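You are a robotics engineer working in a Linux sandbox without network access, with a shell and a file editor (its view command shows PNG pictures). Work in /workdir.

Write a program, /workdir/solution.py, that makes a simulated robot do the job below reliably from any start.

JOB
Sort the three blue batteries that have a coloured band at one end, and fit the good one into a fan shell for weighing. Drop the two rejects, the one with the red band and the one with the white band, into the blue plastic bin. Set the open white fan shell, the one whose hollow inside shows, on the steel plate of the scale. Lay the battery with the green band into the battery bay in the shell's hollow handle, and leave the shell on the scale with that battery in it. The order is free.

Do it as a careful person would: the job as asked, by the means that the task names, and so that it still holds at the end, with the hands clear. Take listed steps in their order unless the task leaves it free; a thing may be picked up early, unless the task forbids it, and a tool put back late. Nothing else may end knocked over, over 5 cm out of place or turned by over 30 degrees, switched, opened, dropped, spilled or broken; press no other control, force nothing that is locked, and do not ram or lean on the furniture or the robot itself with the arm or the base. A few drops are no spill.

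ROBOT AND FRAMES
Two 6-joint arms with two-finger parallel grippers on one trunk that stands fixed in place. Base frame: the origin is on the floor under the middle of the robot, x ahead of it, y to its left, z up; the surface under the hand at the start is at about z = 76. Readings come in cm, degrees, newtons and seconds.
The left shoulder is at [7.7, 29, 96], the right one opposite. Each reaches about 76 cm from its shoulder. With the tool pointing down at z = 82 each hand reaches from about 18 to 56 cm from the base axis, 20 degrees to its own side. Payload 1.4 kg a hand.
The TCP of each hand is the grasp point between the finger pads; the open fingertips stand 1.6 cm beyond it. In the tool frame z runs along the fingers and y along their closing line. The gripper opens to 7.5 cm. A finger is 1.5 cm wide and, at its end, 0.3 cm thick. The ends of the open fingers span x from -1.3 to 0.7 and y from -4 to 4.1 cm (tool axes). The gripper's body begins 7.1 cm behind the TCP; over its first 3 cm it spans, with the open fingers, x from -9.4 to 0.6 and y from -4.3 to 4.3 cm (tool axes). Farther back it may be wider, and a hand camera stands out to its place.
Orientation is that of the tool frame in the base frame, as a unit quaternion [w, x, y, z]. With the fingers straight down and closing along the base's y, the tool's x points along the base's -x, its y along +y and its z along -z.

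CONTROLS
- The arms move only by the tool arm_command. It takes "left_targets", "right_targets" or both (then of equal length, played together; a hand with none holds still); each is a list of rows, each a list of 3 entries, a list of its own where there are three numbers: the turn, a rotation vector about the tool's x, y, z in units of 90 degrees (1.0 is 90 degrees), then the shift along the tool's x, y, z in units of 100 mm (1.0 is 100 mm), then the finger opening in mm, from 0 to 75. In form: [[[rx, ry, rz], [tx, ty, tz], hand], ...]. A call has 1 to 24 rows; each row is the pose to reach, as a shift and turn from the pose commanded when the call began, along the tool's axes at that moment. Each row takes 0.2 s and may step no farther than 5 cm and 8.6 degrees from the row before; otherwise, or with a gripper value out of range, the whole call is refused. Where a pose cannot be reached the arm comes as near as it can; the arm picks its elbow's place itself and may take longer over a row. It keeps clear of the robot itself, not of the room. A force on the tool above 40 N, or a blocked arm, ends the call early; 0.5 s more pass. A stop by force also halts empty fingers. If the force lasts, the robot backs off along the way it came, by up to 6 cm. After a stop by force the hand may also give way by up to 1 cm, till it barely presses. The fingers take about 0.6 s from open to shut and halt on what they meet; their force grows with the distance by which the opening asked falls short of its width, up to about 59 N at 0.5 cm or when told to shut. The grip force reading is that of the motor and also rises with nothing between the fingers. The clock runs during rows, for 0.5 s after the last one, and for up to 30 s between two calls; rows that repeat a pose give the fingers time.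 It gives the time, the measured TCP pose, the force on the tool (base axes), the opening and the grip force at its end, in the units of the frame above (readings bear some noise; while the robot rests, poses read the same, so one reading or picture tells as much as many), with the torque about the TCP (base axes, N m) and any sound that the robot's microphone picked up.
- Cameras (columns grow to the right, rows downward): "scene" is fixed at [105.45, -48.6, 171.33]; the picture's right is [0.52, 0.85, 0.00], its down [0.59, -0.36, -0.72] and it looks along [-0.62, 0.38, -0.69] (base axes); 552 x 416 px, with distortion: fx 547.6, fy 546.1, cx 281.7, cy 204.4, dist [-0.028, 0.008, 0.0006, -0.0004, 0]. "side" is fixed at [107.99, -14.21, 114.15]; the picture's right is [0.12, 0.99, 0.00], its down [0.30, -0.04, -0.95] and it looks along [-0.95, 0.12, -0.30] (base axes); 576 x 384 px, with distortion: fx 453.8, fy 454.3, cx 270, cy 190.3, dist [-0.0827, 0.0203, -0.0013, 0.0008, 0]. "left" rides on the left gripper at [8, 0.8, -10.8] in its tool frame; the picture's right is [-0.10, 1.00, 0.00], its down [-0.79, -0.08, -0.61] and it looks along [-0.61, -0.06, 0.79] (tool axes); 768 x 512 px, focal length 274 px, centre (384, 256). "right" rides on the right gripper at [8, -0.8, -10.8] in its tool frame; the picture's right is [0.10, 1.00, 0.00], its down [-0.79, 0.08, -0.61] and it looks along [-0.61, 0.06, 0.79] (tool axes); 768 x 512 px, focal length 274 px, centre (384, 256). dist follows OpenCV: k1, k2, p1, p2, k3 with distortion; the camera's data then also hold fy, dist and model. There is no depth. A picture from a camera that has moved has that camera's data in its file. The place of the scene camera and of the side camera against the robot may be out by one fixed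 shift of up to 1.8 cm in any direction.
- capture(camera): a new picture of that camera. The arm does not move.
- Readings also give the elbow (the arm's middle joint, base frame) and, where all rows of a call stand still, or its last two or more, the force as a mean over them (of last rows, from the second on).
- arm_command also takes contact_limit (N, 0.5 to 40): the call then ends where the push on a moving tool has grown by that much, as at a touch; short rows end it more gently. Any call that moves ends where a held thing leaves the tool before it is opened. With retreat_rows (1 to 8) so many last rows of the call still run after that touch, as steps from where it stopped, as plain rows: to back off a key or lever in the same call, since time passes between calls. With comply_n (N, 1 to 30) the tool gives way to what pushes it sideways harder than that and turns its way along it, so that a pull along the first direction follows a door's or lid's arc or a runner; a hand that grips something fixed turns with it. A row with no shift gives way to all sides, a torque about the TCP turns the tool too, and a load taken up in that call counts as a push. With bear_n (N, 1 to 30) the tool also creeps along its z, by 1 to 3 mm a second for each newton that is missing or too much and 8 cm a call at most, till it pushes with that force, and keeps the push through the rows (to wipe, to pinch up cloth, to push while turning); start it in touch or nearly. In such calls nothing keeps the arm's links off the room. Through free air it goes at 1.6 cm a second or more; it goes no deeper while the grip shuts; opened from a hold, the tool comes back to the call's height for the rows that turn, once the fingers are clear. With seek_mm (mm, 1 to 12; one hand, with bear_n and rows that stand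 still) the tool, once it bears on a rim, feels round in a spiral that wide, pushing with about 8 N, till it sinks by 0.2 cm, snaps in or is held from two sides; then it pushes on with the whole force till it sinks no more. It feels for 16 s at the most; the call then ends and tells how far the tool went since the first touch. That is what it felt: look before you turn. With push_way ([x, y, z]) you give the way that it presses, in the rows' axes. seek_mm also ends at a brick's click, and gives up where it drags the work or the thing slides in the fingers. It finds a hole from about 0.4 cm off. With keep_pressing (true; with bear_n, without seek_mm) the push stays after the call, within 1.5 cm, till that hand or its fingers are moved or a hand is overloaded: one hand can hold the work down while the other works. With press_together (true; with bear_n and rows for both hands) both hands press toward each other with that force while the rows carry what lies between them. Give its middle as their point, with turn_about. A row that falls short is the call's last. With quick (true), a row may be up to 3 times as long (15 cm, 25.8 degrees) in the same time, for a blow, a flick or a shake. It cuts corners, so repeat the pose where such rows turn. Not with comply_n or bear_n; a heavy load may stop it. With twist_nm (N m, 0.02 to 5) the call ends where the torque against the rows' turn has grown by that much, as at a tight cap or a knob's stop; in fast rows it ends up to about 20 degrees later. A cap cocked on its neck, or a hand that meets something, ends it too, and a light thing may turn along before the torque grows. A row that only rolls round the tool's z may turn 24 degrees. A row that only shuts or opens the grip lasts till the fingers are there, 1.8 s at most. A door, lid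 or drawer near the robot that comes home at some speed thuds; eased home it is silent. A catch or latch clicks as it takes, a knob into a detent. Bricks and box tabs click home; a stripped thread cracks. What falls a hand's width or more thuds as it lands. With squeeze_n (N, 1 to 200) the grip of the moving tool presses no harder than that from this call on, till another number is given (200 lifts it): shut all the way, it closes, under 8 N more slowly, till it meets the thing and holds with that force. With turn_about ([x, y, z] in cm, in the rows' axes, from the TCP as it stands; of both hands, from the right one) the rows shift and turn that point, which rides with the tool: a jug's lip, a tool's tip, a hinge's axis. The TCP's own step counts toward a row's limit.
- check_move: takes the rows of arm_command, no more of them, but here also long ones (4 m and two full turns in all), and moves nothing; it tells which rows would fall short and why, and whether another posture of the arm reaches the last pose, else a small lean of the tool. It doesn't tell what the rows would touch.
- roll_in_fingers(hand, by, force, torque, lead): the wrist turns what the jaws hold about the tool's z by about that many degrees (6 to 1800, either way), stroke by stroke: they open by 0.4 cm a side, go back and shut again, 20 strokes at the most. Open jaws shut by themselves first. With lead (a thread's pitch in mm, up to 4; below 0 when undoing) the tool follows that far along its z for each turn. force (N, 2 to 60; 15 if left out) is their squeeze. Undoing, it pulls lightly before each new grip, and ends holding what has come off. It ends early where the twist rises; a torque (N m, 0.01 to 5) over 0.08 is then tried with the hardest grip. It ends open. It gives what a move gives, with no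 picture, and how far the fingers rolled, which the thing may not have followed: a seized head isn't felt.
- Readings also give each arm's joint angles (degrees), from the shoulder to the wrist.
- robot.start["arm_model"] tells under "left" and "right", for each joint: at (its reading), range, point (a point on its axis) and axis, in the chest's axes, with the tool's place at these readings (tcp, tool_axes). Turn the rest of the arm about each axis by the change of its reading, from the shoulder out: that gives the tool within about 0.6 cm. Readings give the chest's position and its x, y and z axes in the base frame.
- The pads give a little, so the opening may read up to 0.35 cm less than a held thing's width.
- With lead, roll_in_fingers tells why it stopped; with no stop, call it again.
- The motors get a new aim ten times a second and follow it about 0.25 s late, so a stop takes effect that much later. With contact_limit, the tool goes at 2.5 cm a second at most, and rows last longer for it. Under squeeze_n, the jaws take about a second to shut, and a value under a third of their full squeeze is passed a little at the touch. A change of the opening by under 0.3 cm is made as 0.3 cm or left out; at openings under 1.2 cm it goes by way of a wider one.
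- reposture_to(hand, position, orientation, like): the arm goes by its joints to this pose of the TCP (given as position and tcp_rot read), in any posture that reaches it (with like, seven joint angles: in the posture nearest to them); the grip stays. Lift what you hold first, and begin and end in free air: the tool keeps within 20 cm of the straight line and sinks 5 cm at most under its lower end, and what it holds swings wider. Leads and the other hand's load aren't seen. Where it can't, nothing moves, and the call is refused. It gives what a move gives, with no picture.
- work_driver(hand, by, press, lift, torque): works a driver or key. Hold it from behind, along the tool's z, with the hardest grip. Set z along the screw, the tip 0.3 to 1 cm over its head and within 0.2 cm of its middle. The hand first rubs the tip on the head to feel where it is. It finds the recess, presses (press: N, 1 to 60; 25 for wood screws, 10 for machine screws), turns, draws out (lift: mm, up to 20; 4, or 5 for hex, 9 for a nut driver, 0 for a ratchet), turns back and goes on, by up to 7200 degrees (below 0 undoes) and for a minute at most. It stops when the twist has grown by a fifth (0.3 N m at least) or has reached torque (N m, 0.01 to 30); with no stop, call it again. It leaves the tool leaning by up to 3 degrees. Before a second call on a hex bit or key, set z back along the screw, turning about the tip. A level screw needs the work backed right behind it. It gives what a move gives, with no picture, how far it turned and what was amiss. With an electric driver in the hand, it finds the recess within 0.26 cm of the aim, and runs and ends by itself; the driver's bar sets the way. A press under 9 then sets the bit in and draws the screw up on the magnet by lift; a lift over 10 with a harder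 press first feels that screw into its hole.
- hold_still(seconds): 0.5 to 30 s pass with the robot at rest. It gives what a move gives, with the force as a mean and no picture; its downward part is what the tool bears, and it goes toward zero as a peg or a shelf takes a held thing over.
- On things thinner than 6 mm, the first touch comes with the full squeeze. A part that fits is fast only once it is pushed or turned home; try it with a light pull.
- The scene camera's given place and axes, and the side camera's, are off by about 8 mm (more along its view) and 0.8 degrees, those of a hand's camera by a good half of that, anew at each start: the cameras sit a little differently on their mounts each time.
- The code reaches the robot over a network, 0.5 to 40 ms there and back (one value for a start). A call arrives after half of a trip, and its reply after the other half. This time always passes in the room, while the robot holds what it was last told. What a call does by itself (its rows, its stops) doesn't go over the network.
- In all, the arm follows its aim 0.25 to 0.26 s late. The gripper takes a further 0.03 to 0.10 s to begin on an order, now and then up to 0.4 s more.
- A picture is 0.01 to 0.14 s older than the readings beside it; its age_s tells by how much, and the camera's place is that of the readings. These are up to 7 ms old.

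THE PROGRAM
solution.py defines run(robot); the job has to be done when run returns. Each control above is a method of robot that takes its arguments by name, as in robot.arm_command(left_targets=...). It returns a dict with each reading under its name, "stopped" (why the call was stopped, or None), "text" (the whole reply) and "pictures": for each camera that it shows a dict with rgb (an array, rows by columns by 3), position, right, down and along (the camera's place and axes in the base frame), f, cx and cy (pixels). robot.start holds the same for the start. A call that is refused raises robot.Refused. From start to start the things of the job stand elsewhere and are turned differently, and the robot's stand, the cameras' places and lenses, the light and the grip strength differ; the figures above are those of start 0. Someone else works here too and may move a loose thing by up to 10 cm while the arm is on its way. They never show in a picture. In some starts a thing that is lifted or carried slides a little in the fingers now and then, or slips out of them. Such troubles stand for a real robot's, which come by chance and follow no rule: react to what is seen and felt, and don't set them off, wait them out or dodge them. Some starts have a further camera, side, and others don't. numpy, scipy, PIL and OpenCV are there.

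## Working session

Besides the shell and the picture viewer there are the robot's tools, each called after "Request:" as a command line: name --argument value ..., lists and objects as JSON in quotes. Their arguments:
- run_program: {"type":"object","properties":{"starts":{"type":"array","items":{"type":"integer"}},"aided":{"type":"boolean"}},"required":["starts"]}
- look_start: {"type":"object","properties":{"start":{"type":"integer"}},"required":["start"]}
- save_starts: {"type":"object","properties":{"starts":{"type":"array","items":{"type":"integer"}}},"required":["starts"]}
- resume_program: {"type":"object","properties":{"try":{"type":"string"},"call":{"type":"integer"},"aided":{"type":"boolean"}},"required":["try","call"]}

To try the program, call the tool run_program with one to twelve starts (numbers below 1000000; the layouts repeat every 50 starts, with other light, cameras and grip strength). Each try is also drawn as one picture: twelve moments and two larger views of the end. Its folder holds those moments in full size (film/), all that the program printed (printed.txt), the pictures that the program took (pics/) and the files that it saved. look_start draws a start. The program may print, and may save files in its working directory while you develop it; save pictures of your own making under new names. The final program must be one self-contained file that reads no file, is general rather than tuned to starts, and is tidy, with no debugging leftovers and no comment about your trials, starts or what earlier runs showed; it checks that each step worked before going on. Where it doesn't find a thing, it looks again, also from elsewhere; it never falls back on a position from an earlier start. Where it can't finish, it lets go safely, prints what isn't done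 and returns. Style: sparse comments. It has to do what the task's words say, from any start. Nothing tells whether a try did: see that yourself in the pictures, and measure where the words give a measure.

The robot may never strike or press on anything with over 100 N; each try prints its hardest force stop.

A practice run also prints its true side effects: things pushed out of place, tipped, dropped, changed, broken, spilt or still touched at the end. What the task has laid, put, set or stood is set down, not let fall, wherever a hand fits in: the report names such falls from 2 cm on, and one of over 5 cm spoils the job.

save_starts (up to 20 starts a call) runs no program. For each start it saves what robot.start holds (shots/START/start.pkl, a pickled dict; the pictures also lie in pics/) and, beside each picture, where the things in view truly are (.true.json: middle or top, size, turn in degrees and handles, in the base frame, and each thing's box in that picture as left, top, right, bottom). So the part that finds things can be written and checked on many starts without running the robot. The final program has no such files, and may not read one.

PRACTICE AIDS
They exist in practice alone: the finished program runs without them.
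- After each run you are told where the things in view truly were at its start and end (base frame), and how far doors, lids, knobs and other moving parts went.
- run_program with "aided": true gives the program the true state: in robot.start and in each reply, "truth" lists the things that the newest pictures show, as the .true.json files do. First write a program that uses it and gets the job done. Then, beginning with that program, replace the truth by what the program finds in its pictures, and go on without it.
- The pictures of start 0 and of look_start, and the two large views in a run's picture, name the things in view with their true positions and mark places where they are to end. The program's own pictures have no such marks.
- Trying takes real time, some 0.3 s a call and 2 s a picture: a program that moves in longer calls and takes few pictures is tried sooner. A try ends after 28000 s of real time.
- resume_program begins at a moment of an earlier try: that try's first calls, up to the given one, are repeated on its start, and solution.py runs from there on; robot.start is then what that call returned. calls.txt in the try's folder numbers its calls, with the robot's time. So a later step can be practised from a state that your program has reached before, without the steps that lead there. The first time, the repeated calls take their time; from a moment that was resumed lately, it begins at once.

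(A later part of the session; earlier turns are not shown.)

View /workdir/dev/a.png

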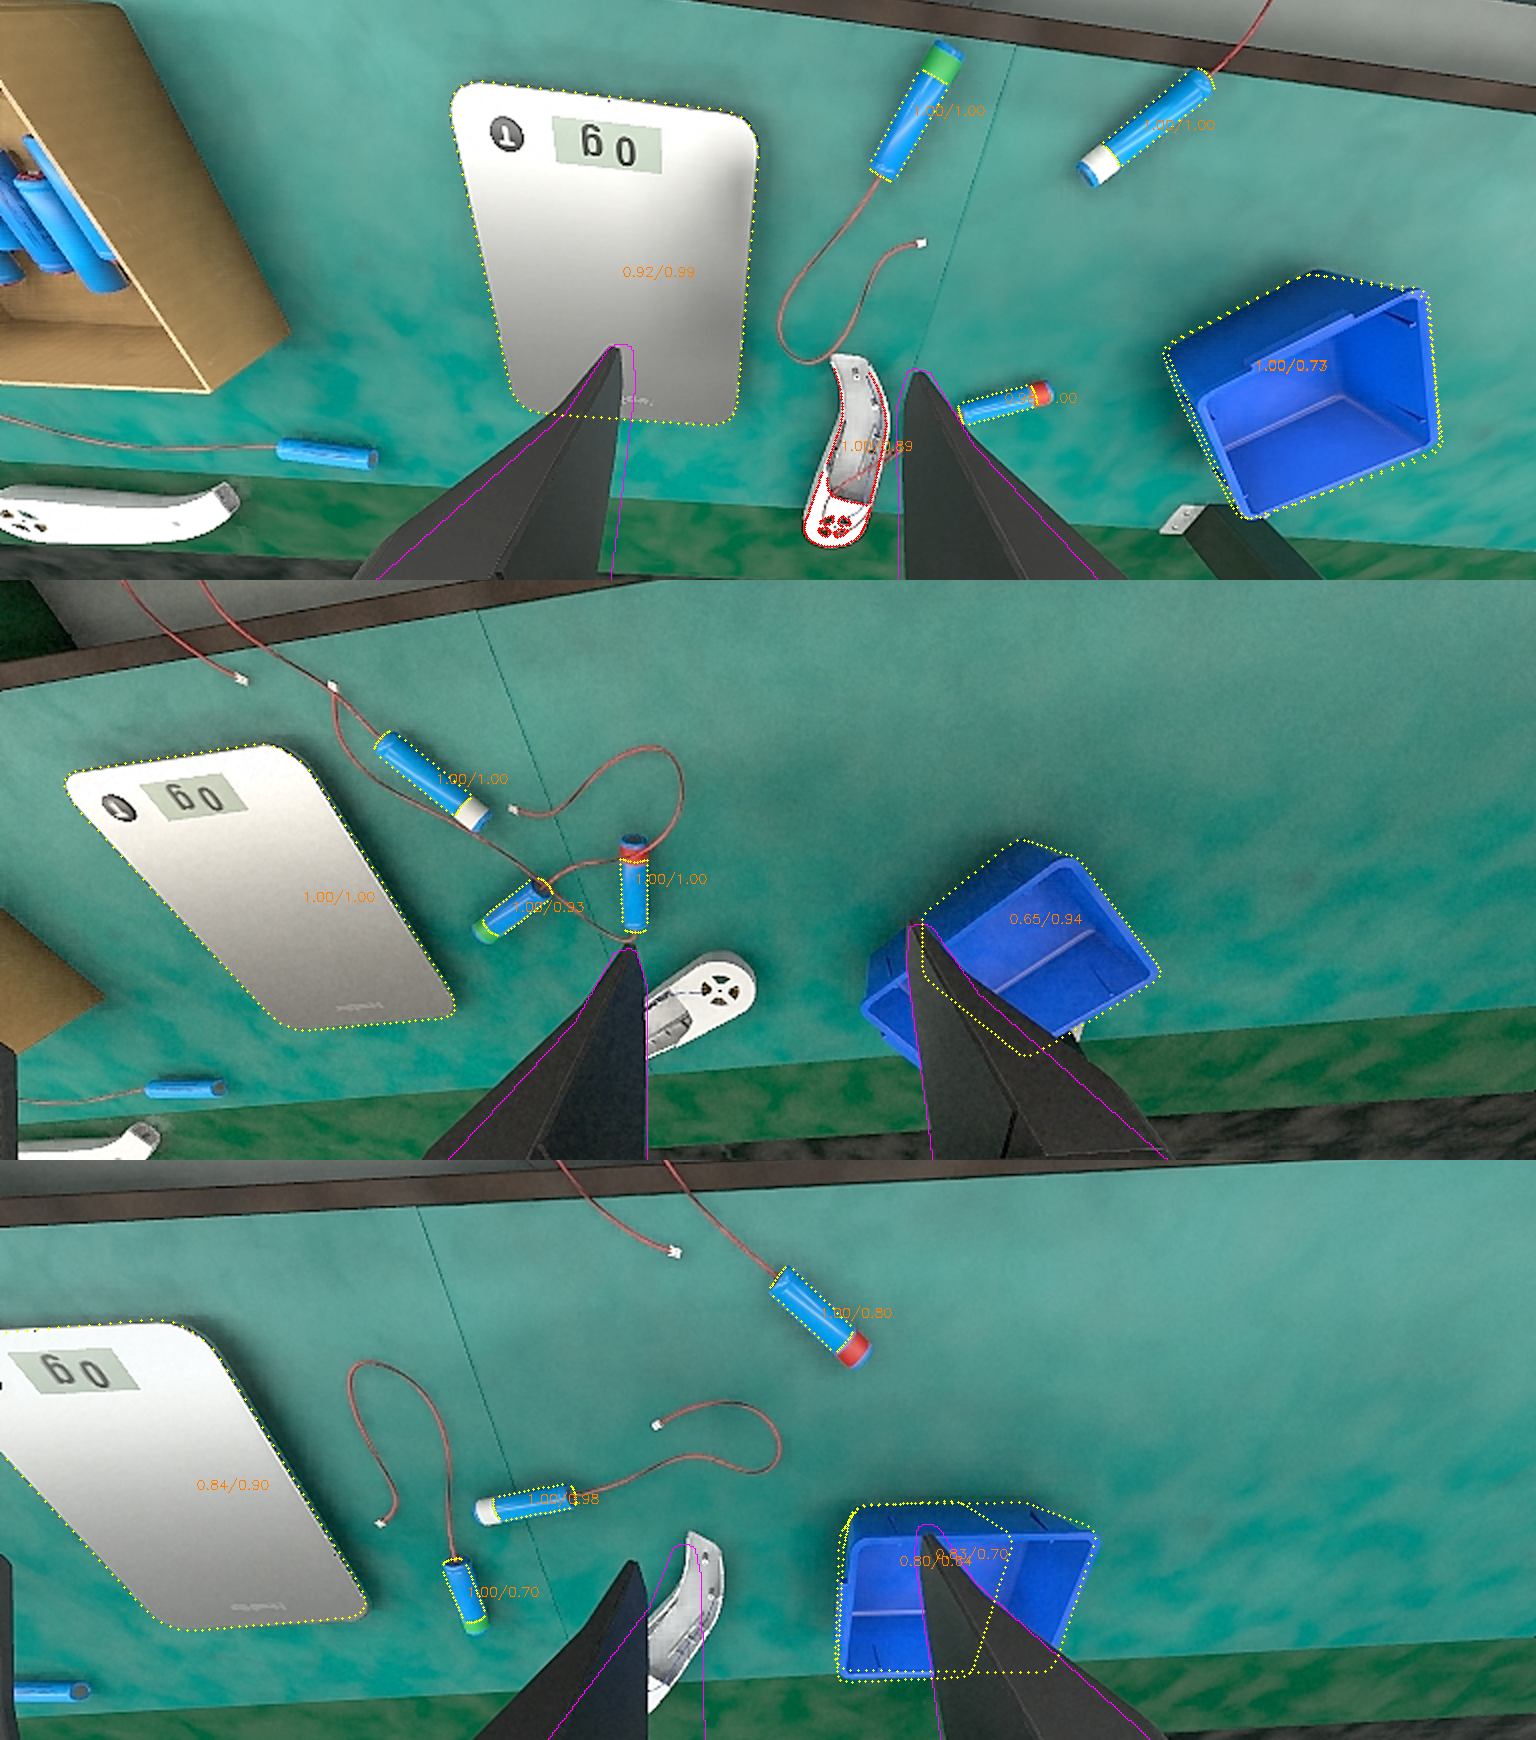

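```bash
cd /workdir && ls -la . dev runs
```

```text
.:
total 36
drwxr-xr-x  7 agent agent 4096 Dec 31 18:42 .
drwxr-xr-x 22 root  root  4096 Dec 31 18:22 ..
drwxr-xr-x  3 agent agent 4096 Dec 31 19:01 dev
drwxr-xr-x  2 agent agent 4096 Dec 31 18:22 pics
drwxr-xr-x  4 agent agent 4096 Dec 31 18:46 runs
drwxr-xr-x 42 agent agent 4096 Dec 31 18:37 shots
-rw-r--r--  1 agent agent 3050 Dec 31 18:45 solution.py
drwxr-xr-x  3 agent agent 4096 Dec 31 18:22 start0

dev:
total 4612
drwxr-xr-x 3 agent agent    4096 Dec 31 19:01 .
drwxr-xr-x 7 agent agent    4096 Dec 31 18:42 ..
drwxr-xr-x 2 agent agent    4096 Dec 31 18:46 __pycache__
-rw-r--r-- 1 agent agent 3012512 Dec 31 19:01 a.png
-rw-r--r-- 1 agent agent 1484789 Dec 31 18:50 b.png
-rw-r--r-- 1 agent agent    4110 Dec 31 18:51 ba.py
-rw-r--r-- 1 agent agent    4172 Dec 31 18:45 base.py
-rw-r--r-- 1 agent agent    1750 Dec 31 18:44 camerr.py
-rw-r--r-- 1 agent agent     952 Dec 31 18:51 cams.pkl
-rw-r--r-- 1 agent agent    1727 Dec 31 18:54 col.py
-rw-r--r-- 1 agent agent    2947 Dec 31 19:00 evalsee.py
-rw-r--r-- 1 agent agent     695 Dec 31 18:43 mont.py
-rw-r--r-- 1 agent agent    1500 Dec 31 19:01 ov.py
-rw-r--r-- 1 agent agent   19494 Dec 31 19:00 p1_see.py
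-rw-r--r-- 1 agent agent    2314 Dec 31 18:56 rim.py
-rw-r--r-- 1 agent agent  127690 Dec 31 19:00 rows.pkl
-rw-r--r-- 1 agent agent     476 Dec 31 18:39 sheet.py
-rw-r--r-- 1 agent agent     666 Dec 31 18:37 summ.py
-rw-r--r-- 1 agent agent     584 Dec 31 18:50 zoom.py

runs:
total 16
drwxr-xr-x 4 agent agent 4096 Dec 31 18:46 .
drwxr-xr-x 7 agent agent 4096 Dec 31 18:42 ..
drwxr-xr-x 4 agent agent 4096 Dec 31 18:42 003_start0
drwxr-xr-x 4 agent agent 4096 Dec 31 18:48 004_start27
```

```bash
cd /workdir && cat dev/p1_see.py
```

```text
"""Bin the two rejected batteries, set the fan shell on the scale and lay the good battery in it.

Lengths are in cm and angles in degrees; a pose is a 4 x 4 matrix in the base frame.
"""
from itertools import product

import cv2
import numpy as np
from scipy.ndimage import gaussian_filter1d, map_coordinates
from scipy.spatial.transform import Rotation

TABLE = 76.0
BENCH = (14.0, 76.0, -48.0, 48.0)
COLOURS = ("red", "white", "green")

# Battery: origin in its middle, x toward the lead.
RADIUS, HALF_LENGTH, BAND = 0.9, 3.4, (-3.1, -2.05)

# Shell: origin under its middle, x toward the head.
HUB = np.array([6.96, 0.56, 2.6])
RIM_WIRE_SIDE = np.array([(-9.4, -0.17, 1.77), (-8.5, 0.55, 1.86), (-7.5, 1.21, 1.97), (-6.0, 1.96, 2.14),
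                          (-5.0, 2.29, 2.25), (-4.0, 2.49, 2.31), (-2.5, 2.64, 2.36), (-1.0, 2.77, 2.4),
                          (1.5, 2.99, 2.48), (3.7, 3.11, 2.53)])
RIM_PLAIN_SIDE = np.array([(-0.4, -1.65, 2.39), (-2.5, -1.44, 2.33), (-4.0, -1.31, 2.28), (-5.0, -1.32, 2.22),
                           (-6.0, -1.45, 2.11), (-7.5, -1.91, 1.94), (-8.5, -2.35, 1.85), (-9.4, -2.86, 1.75)])
COVER_EDGE = np.array([(3.83, 3.0, 2.6), (3.44, 0.5, 2.6), (3.06, -0.5, 2.6), (2.1, -1.05, 2.6), (0.8, -1.39, 2.6)])
BAY = np.array([-0.8, 0.6, 1.1])
RAIL_TOP = 1.18

# Scale: x away from the display. Bin: x along its length.
SCALE_SIZE, PAN_MIDDLE = np.array([22.0, 17.0, 1.8]), 1.8
BIN_SIZE = np.array([16.6, 12.2, 6.6])

# Finger cross-sections in the tool frame: z, x from, x to, thickness.
FINGER = [(1.6, -0.4, 0.7, 0.3), (-1.2, -2.5, 0.6, 0.65), (-6.3, -6.3, 0.5, 2.5), (-7.1, -6.8, 0.5, 2.7)]
FINGERTIP = np.array([0.7, 0.0, 1.5])


def turn(x=0.0, y=0.0, z=0.0):
    return Rotation.from_rotvec([x, y, z], degrees=True).as_matrix()


def turn_between(a, b):
    return Rotation.from_matrix(a[:3, :3].T @ b[:3, :3]).as_rotvec(degrees=True)


def pose(position=(0, 0, 0), axes=None):
    matrix = np.eye(4)
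    matrix[:3, 3] = position
    if axes is not None:
        matrix[:3, :3] = axes
    return matrix


def flat(x, y, z, yaw):
    return pose((x, y, z), turn(z=yaw))


def raised(frame, height):
    return pose((0, 0, height)) @ frame


def apply(frame, points):
    return np.asarray(points, float) @ frame[:3, :3].T + frame[:3, 3]


def inverse(frame):
    return np.linalg.inv(frame)


def yaw_of(frame):
    return np.degrees(np.arctan2(frame[1, 0], frame[0, 0]))


def wrap(angle):
    return (angle + 180) % 360 - 180


def apart(a, b):
    return np.linalg.norm(a[:2, 3] - b[:2, 3])


def arc(centre, radius, start, end, count):
    angles = np.radians(np.linspace(start, end, count))
    return np.asarray(centre) + radius * np.column_stack([np.cos(angles), np.sin(angles), 0 * angles])


def rounded_box(length, width, radius, z):
    corners = [(1, 1), (-1, 1), (-1, -1), (1, -1)]
    return np.vstack([arc((a * (length / 2 - radius), b * (width / 2 - radius), z), radius, 90 * i, 90 * i + 90, 4)
                      for i, (a, b) in enumerate(corners)])


def grid(xs, ys):
    return np.array(list(product(xs, ys)), float)


def finger_section(section, gap, side):
    z, x0, x1, thickness = section
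    return np.array([(x, side * (gap / 2 + y), z) for x in (x0, x1) for y in (0, thickness)])


class View:
    """One picture with its camera and its colour maps."""

    def __init__(self, picture, camera=None, tool=None, gap=None):
        self.camera = camera_pose(picture) if camera is None else camera
        self.tool = tool
        self.focal = np.array([picture["f"], picture.get("fy", picture["f"])])
        self.centre = np.array([picture["cx"], picture["cy"]])
        self.distortion = list(picture.get("dist", (0, 0)))[:2]
        rgb = cv2.GaussianBlur(picture["rgb"].astype(np.float32) / 255, (0, 0), 0.7)
        hue, saturation, value = cv2.split(cv2.cvtColor(rgb, cv2.COLOR_RGB2HSV))
        mat = (hue > 155) & (hue < 188) & (saturation > 0.4) & (value > 0.15)
        if mat.sum() > 2000:
            _, green, blue = np.median(rgb[mat], axis=0)
            rgb = rgb * np.float32([0.45 / green, 0.45 / green, 0.41 / blue])
        hue, saturation, value = cv2.split(cv2.cvtColor(rgb, cv2.COLOR_RGB2HSV))
        red, green, blue = cv2.split(rgb)
        self.value = value
        self.brightness = rgb.min(axis=2)
        self.blueness = (blue - green) / (blue + green + 0.05)
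        self.greyness = np.minimum((red - green) / (red + green + 0.05), 0) + 1
        vivid = (saturation > 0.45) & (value > 0.15)
        self.masks = {
            "blue": vivid & (hue > 190) & (hue < 217),
            "bin": vivid & (hue > 214) & (hue < 250),
            "red": vivid & ((hue < 18) | (hue > 335)),
            "green": (saturation > 0.35) & (value > 0.22) & (hue > 95) & (hue < 153),
            "white": (saturation < 0.33) & (value > 0.45),
            "grey": saturation < 0.33,
            "mat": (saturation > 0.35) & (hue > 150) & (hue < 190),
        }
        self.hidden = np.zeros(value.shape, np.uint8)
        if tool is not None:
            self.hidden[365:] = 1
            for side, (a, b) in product((-1, 1), zip(FINGER, FINGER[1:])):
                self.hide(apply(tool, np.vstack([finger_section(a, gap, side), finger_section(b, gap, side)])))

    def hide(self, points):
        outline = cv2.convexHull(np.rint(self.project(points)).astype(np.int32))
        cv2.fillConvexPoly(self.hidden, outline, 1)
        cv2.polylines(self.hidden, [outline], True, 1, 5)

    def project(self, points):
        local = apply(inverse(self.camera), points)
        xy = local[..., :2] / np.maximum(local[..., 2:], 0.5)
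        r2 = np.minimum((xy ** 2).sum(axis=-1, keepdims=True), 2)
        return self.centre + self.focal * xy * (1 + self.distortion[0] * r2 + self.distortion[1] * r2 ** 2)

    def sample(self, image, pixels, outside=0.0):
        return map_coordinates(np.asarray(image, np.float32), [pixels[..., 1], pixels[..., 0]], order=1, cval=outside)

    def visible(self, pixels):
        return self.sample(self.hidden, pixels, outside=1) < 0.01

    def pixels_per_cm(self, point):
        return self.focal[0] / max(apply(inverse(self.camera), point)[2], 1)


def camera_pose(picture):
    axes = np.column_stack([picture["right"], picture["down"], picture["along"]])
    return pose(picture["position"], Rotation.from_matrix(axes).as_matrix())


class Plan:
    """A view redrawn from straight above at one height, for trying shapes at many places and turns."""

    def __init__(self, view, z, step):
        self.view, self.z, self.step = view, z, step
        self.xs, self.ys = np.arange(*BENCH[:2], step), np.arange(*BENCH[2:], step)
        x, y = np.meshgrid(self.xs, self.ys, indexing="ij")
        self.pixels = view.project(np.dstack([x, y, np.full_like(x, z)]))
        self.seen = view.visible(self.pixels)

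    def map(self, image):
        return self.view.sample(image, self.pixels) * self.seen

    def under(self, image, cells, yaws, shape):
        """Values of a map under a shape, indexed by cell, yaw and point of the shape."""
        turned = np.array([np.asarray(shape)[:, :2] @ turn(z=yaw)[:2, :2].T for yaw in yaws])
        offsets = np.rint(turned / self.step).astype(np.int32)
        pad = np.abs(offsets).max()
        padded = np.pad(image, pad)
        stride = np.array([padded.shape[1], 1], np.int32)
        return padded.ravel()[((cells + pad) @ stride)[:, None, None] + offsets @ stride]

    def peaks(self, score, cells, yaws, least, spacing, count):
        """The best (x, y, yaw, score), no two nearer than spacing."""
        found, best = [], score.max(axis=1)
        while len(found) < count and len(best) and best.max() > least:
            i = best.argmax()
            found.append((self.xs[cells[i, 0]], self.ys[cells[i, 1]], yaws[score[i].argmax()], best[i]))
            best[np.linalg.norm(cells - cells[i], axis=1) * self.step < spacing] = -1
        return found


def along_line(line, spacing=0.3):
    """Edge points of a level polyline that has the bright side on its left: place, tangent, way to the dark side."""
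    lengths = np.r_[0, np.cumsum(np.linalg.norm(np.diff(line, axis=0), axis=1))]
    stations = np.linspace(0, lengths[-1], max(2, int(lengths[-1] / spacing) + 1))
    points = np.column_stack([np.interp(stations, lengths, column) for column in line.T])
    tangents = np.diff(points, axis=0)
    return np.stack([(points[1:] + points[:-1]) / 2, tangents, np.cross(tangents, (0, 0, 1))], axis=1)


def shell_edges():
    lines = [RIM_WIRE_SIDE, COVER_EDGE, RIM_PLAIN_SIDE,
             np.vstack([(0.2, -1.85, 2.6), arc(HUB, 2.8, -90, 90, 19), (4.0, 3.28, 2.6)])]
    for start in (15, 105, 195, 285):
        vent = np.vstack([arc(HUB, 1.53, start + 60, start, 5), arc(HUB, 0.63, start, start + 60, 3)])
        lines.append(np.vstack([vent, vent[:1]]))
    return np.vstack([along_line(line) for line in lines])


SHELL_EDGES = shell_edges()


def battery_edges(view, frame):
    """The borders of the blue sleeve as this view sees them."""
    eye = apply(inverse(frame), view.camera[:3, 3])
    facing, limb = np.arctan2(eye[2], eye[1]), np.arccos(RADIUS / max(np.hypot(eye[1], eye[2]), 1))
    axis = np.array([1.0, 0, 0])
    radial = lambda angle: np.array([0, np.cos(angle), np.sin(angle)])
    edges = [(x * axis + RADIUS * radial(a), axis, radial(a))
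             for a in (facing - limb, facing + limb) for x in np.linspace(BAND[1] + 0.25, HALF_LENGTH - 0.4, 14)]
    end_shows = eye[0] > HALF_LENGTH
    for a in facing + np.linspace(-0.9, 0.9, 9):
        edges.append((BAND[1] * axis + RADIUS * radial(a), radial(a + np.pi / 2), -axis))
        edges.append(((HALF_LENGTH - 0.03) * axis + (RADIUS - 0.03) * radial(a + np.pi * end_shows),
                      radial(a + np.pi / 2), axis))
    return np.array(edges)


def silhouette_edges(corners):
    """Edge finder for a convex body."""
    def edges(view, frame):
        order = cv2.convexHull(view.project(apply(frame, corners)).astype(np.float32), returnPoints=False).ravel()
        found = along_line(corners[np.r_[order, order[0]]], 0.6)
        found[:, 2] = found[:, 0] - corners.mean(axis=0)
        return found
    return edges


SCALE_CORNERS = np.vstack([rounded_box(22, 17, 2, 1.8), rounded_box(21.6, 16.6, 2, 1.3)])
BIN_CORNERS = np.vstack([rounded_box(16.2, 12.2, 1, 6.6), rounded_box(16.2, 12.2, 1, 6.1), rounded_box(13.4, 9.6, 1, 0)])

# For each kind of thing: the map that falls off at its edges, the least step there, and its edge finder.
MODELS = {
    "battery": ("blueness", 0.025, battery_edges),
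    "shell": ("brightness", 0.025, lambda view, frame: SHELL_EDGES),
    "scale": ("greyness", 0.04, silhouette_edges(SCALE_CORNERS)),
    "bin": ("blueness", 0.04, silhouette_edges(BIN_CORNERS)),
}


def fit_edges(view, kind, place, spread, reach):
    """Fit the parameters of place(), which have this spread about zero, to the edges in the picture.

    Returns them with the share of the model in view and the share of that which lies on an edge.
    """
    feature, least, edges = MODELS[kind]
    spread = np.asarray(spread, float)
    x = np.zeros(len(spread))
    for share in (1, 1, 0.6, 0.35, 0.2, 0, 0):
        frame = place(x)
        points, tangents, outward = edges(view, frame).transpose(1, 0, 2)
        pixels = view.project(apply(frame, points))
        normals = (view.project(apply(frame, points + 0.05 * tangents)) - pixels)[:, ::-1] * (1, -1)
        normals /= np.linalg.norm(normals, axis=1, keepdims=True) + 1e-9
        away = view.project(apply(frame, points + 0.05 * outward)) - pixels
        normals *= np.sign((normals * away).sum(axis=1, keepdims=True))
        span = max(share * reach * view.pixels_per_cm(frame[:3, 3]), 3)
        steps = np.arange(-span - 2, span + 2.01, 0.25)
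        probes = pixels[:, None] + steps[:, None] * normals[:, None]
        fall = -4 * gaussian_filter1d(view.sample(getattr(view, feature), probes), 2.5, axis=1, order=1, mode="nearest")
        clear = view.visible(probes)
        fall[cv2.dilate((~clear).astype(np.uint8), np.ones((1, 13))) > 0] = 0
        best = (fall * np.exp(-0.5 * (steps / span) ** 2)).argmax(axis=1)
        seen = clear[:, len(steps) // 2]
        hit = seen & (fall[np.arange(len(best)), best] > least)
        offsets = steps[best][hit]
        if hit.sum() < 8:
            return x, seen.mean(), 0.0
        slopes = np.column_stack([
            ((view.project(apply(place(x + 1e-3 * step), points[hit])) - pixels[hit]) * normals[hit]).sum(axis=1) * 1e3
            for step in np.eye(len(x))])
        change = np.zeros(len(x))
        for scale in (span, span / 2, span / 3, span / 3):
            weights = 1 / (1 + ((offsets - slopes @ change) / scale) ** 2) ** 2 / (span / 2.5) ** 2
            change = np.linalg.solve(slopes.T @ (weights[:, None] * slopes) + np.diag(spread ** -2),
                                     slopes.T @ (weights * offsets) - x / spread ** 2)
        x = x + change
    return x, seen.mean(), (np.abs(offsets) < 1.5).sum() / seen.sum()


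class Sighting:
    """A thing lying level, fitted together with the tilt and height error of the camera."""

    def __init__(self, view, kind, guess, reach=0.9, height_spread=0.4):
        pivot = pose((guess if view.tool is None else view.tool)[:3, 3])
        tilt_spread = 0.8 if view.tool is None else 3.0
        level = lambda x: pose(guess[:3, 3] + x[:3], turn(z=yaw_of(guess) + x[3]))
        place = lambda x: pivot @ pose(axes=turn(x[4], x[5])) @ inverse(pivot) @ level(x)
        x, self.shown, self.support = fit_edges(view, kind, place, (3, 3, height_spread, 20, tilt_spread, tilt_spread), reach)
        self.pose, self.as_seen, self.tilt = level(x), place(x), turn(x[4], x[5])
        self.view = view

    def good(self, shown=0.6, support=0.6):
        return self.shown >= shown and self.support >= support


def find_batteries(view, z=TABLE, in_bin=False):
    """Rough poses, by colour, of the blue bodies that have a band at one end."""
    plan = Plan(view, z + 1.5, 0.25)
    blue = plan.map(view.masks["blue"] | (view.masks["bin"] & in_bin))
    cells, yaws = np.argwhere(cv2.blur(blue, (3, 3)) > 0.4), np.arange(0, 360, 10)
    mean = lambda image, shape: plan.under(image, cells, yaws, shape).mean(axis=2)
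    body = mean(blue, grid((-1.5, -0.5, 0.5, 1.5, 2.6), (-0.4, 0, 0.4)))
    if not in_bin:
        body -= 0.7 * mean(blue, grid((-1, 1, 2.5), (-2.3, 2.3)))
    candidates = []
    for colour in COLOURS:
        band = plan.map(view.masks[colour])
        score = mean(band, grid((-2.8, -2.4), (-0.45, 0, 0.45)))
        score -= 0.8 * mean(band, [(-4.4, -0.8), (-4.4, 0.8), (-2.6, -2), (-2.6, 2), (-3.8, -1.8), (-3.8, 1.8)])
        candidates += [(peak, colour) for peak in plan.peaks(np.maximum(body, 0) * score, cells, yaws, 0.42, 3, 2)]
    found = {}
    for (x, y, yaw, _), colour in sorted(candidates, key=lambda candidate: -candidate[0][3]):
        guess = flat(x, y, z + RADIUS, yaw)
        if colour not in found and all(apart(guess, other) > 1.5 for other in found.values()):
            found[colour] = guess
    return found


def find_shell(view, z=TABLE):
    """Rough poses of a white head with dark vents that has a handle."""
    plan = Plan(view, z + 2.5, 0.2)
    bright = cv2.GaussianBlur(plan.map(view.brightness), (0, 0), 0.8)
    cells = np.argwhere(cv2.blur(plan.map(view.masks["white"]), (15, 15)) > 0.3)
    ring = np.sort(plan.under(bright, cells, [0], arc((0, 0, 0), 2.1, 0, 330, 12)), axis=2)[..., 2]
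    vents = plan.under(bright, cells, [0], arc((0, 0, 0), 1.1, 0, 345, 24)).mean(axis=2)
    body = plan.map(~(view.masks["mat"] | view.masks["green"]) & (view.brightness > 0.12))
    middle = np.array([(-8.6, -0.9), (-7.5, -0.3), (-6, 0.3), (-4, 0.6), (-2, 0.6), (0, 0.6), (2, 0.6)]) - HUB[:2]
    inside = np.vstack([middle - (0, 1.1), middle, middle + (0, 1.1)])
    outside = np.vstack([middle - (0, 3.2), middle + (0, 3.2)])
    hollow = np.array([(3.1, 2.3), (2.9, 1.3), (2.8, 0.3), (2.3, -0.5)]) - HUB[:2]
    yaws, guesses = np.arange(0, 360, 3), []
    for x, y, _, _ in plan.peaks((ring - vents) / (ring + 0.2), cells, [0], 0.1, 3, 3):
        cell = np.rint((np.array([[x, y]]) - BENCH[::2]) / plan.step).astype(int)
        mean = lambda image, shape: plan.under(image, cell, yaws, shape).mean(axis=2)[0]
        cover = mean(bright, hollow + (1.4, 0))
        score = 2 * mean(body, inside) - 0.7 * mean(body, outside) + (cover - mean(bright, hollow)) / (cover + 0.1)
        guesses.append(flat(x, y, z, yaws[gaussian_filter1d(score, 1, mode="wrap").argmax()]) @ pose((-HUB[0], -HUB[1], 0)))
    return guesses


def find_box(view, mask, size, height, yaws):
    """Rough poses of a rectangle of one colour that stands on the mat."""
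    plan = Plan(view, TABLE + height, 1.0)
    colour, mat = plan.map(view.masks[mask]), plan.map(view.masks["mat"])
    cells = np.argwhere(cv2.blur(colour, (7, 7)) > 0.35)
    inside = grid(np.linspace(-1, 1, 7), np.linspace(-1, 1, 5)) * (size[:2] / 2 - 1)
    around = along_line(rounded_box(size[0] + 3, size[1] + 3, 2, 0)[np.r_[0:16, 0]], 3)[:, 0]
    score = plan.under(colour, cells, yaws, inside).mean(axis=2) + 0.6 * plan.under(mat, cells, yaws, around).mean(axis=2)
    return [flat(x, y, TABLE, yaw) for x, y, yaw, _ in plan.peaks(score, cells, yaws, 0.85, 8, 2)]


def find_post(views):
    """Where a tall dark column stands beyond the hands, or None."""
    spots = grid(np.arange(44, 80), np.arange(-50, 60))
    columns = np.array([np.column_stack([spots, np.full(len(spots), z)]) for z in np.arange(TABLE + 3, TABLE + 36, 2)])
    light, witnesses = np.zeros(len(spots)), np.zeros(len(spots))
    for view in views:
        pixels = view.project(columns)
        seen = view.visible(pixels)
        light += (seen & (view.sample(view.value, pixels) > 0.27)).sum(axis=0) / np.maximum(seen.sum(axis=0), 4)
        witnesses += seen.sum(axis=0) >= 4
    dark = (witnesses >= 2) & (light < 0.15)
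    return spots[dark] if dark.any() else None


def fingertips_seen(view, gap):
    """The middle between the open fingertips in the camera's frame, or None where they do not stand out."""
    rays = []
    for side in (-1, 1):
        u, v = np.rint(view.project(apply(view.tool, FINGERTIP + (0, side * (gap / 2 + 0.15), 0)))).astype(int)
        window = cv2.resize(view.value[v - 30:v + 50, u - 32:u + 32], None, fx=4, fy=4)
        finger = np.percentile(window[-20:], 25)
        level = finger + 0.1
        for _ in range(2):
            _, labels = cv2.connectedComponents((window < level).astype(np.uint8))
            rows, columns = np.nonzero(labels == np.bincount(labels[-1], minlength=2)[1:].argmax() + 1)
            if len(rows) == 0 or rows.min() < 20:
                return None
            top, middle = rows.min(), columns[rows < rows.min() + 12].mean()
            behind = window[top - 14:top - 8, max(int(middle) - 20, 0):int(middle) + 20]
            if behind.min() < finger + 0.12 or not 30 < (rows == top + 60).sum() < 80:
                return None
            level = (finger + np.median(behind)) / 2
        rays.append(np.r_[(np.array([u - 32 + (middle - 1.5) / 4, v - 30 + (top - 1.5) / 4]) - view.centre) / view.focal, 1])
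    across = view.camera[:3, :3].T @ view.tool[:3, 1] * (gap + 0.3)
    depths, misfit = np.linalg.lstsq(np.column_stack([-rays[0], rays[1]]), across, rcond=None)[:2]
    return (depths[0] * rays[0] + depths[1] * rays[1]) / 2 if misfit[0] < 0.03 else None
```

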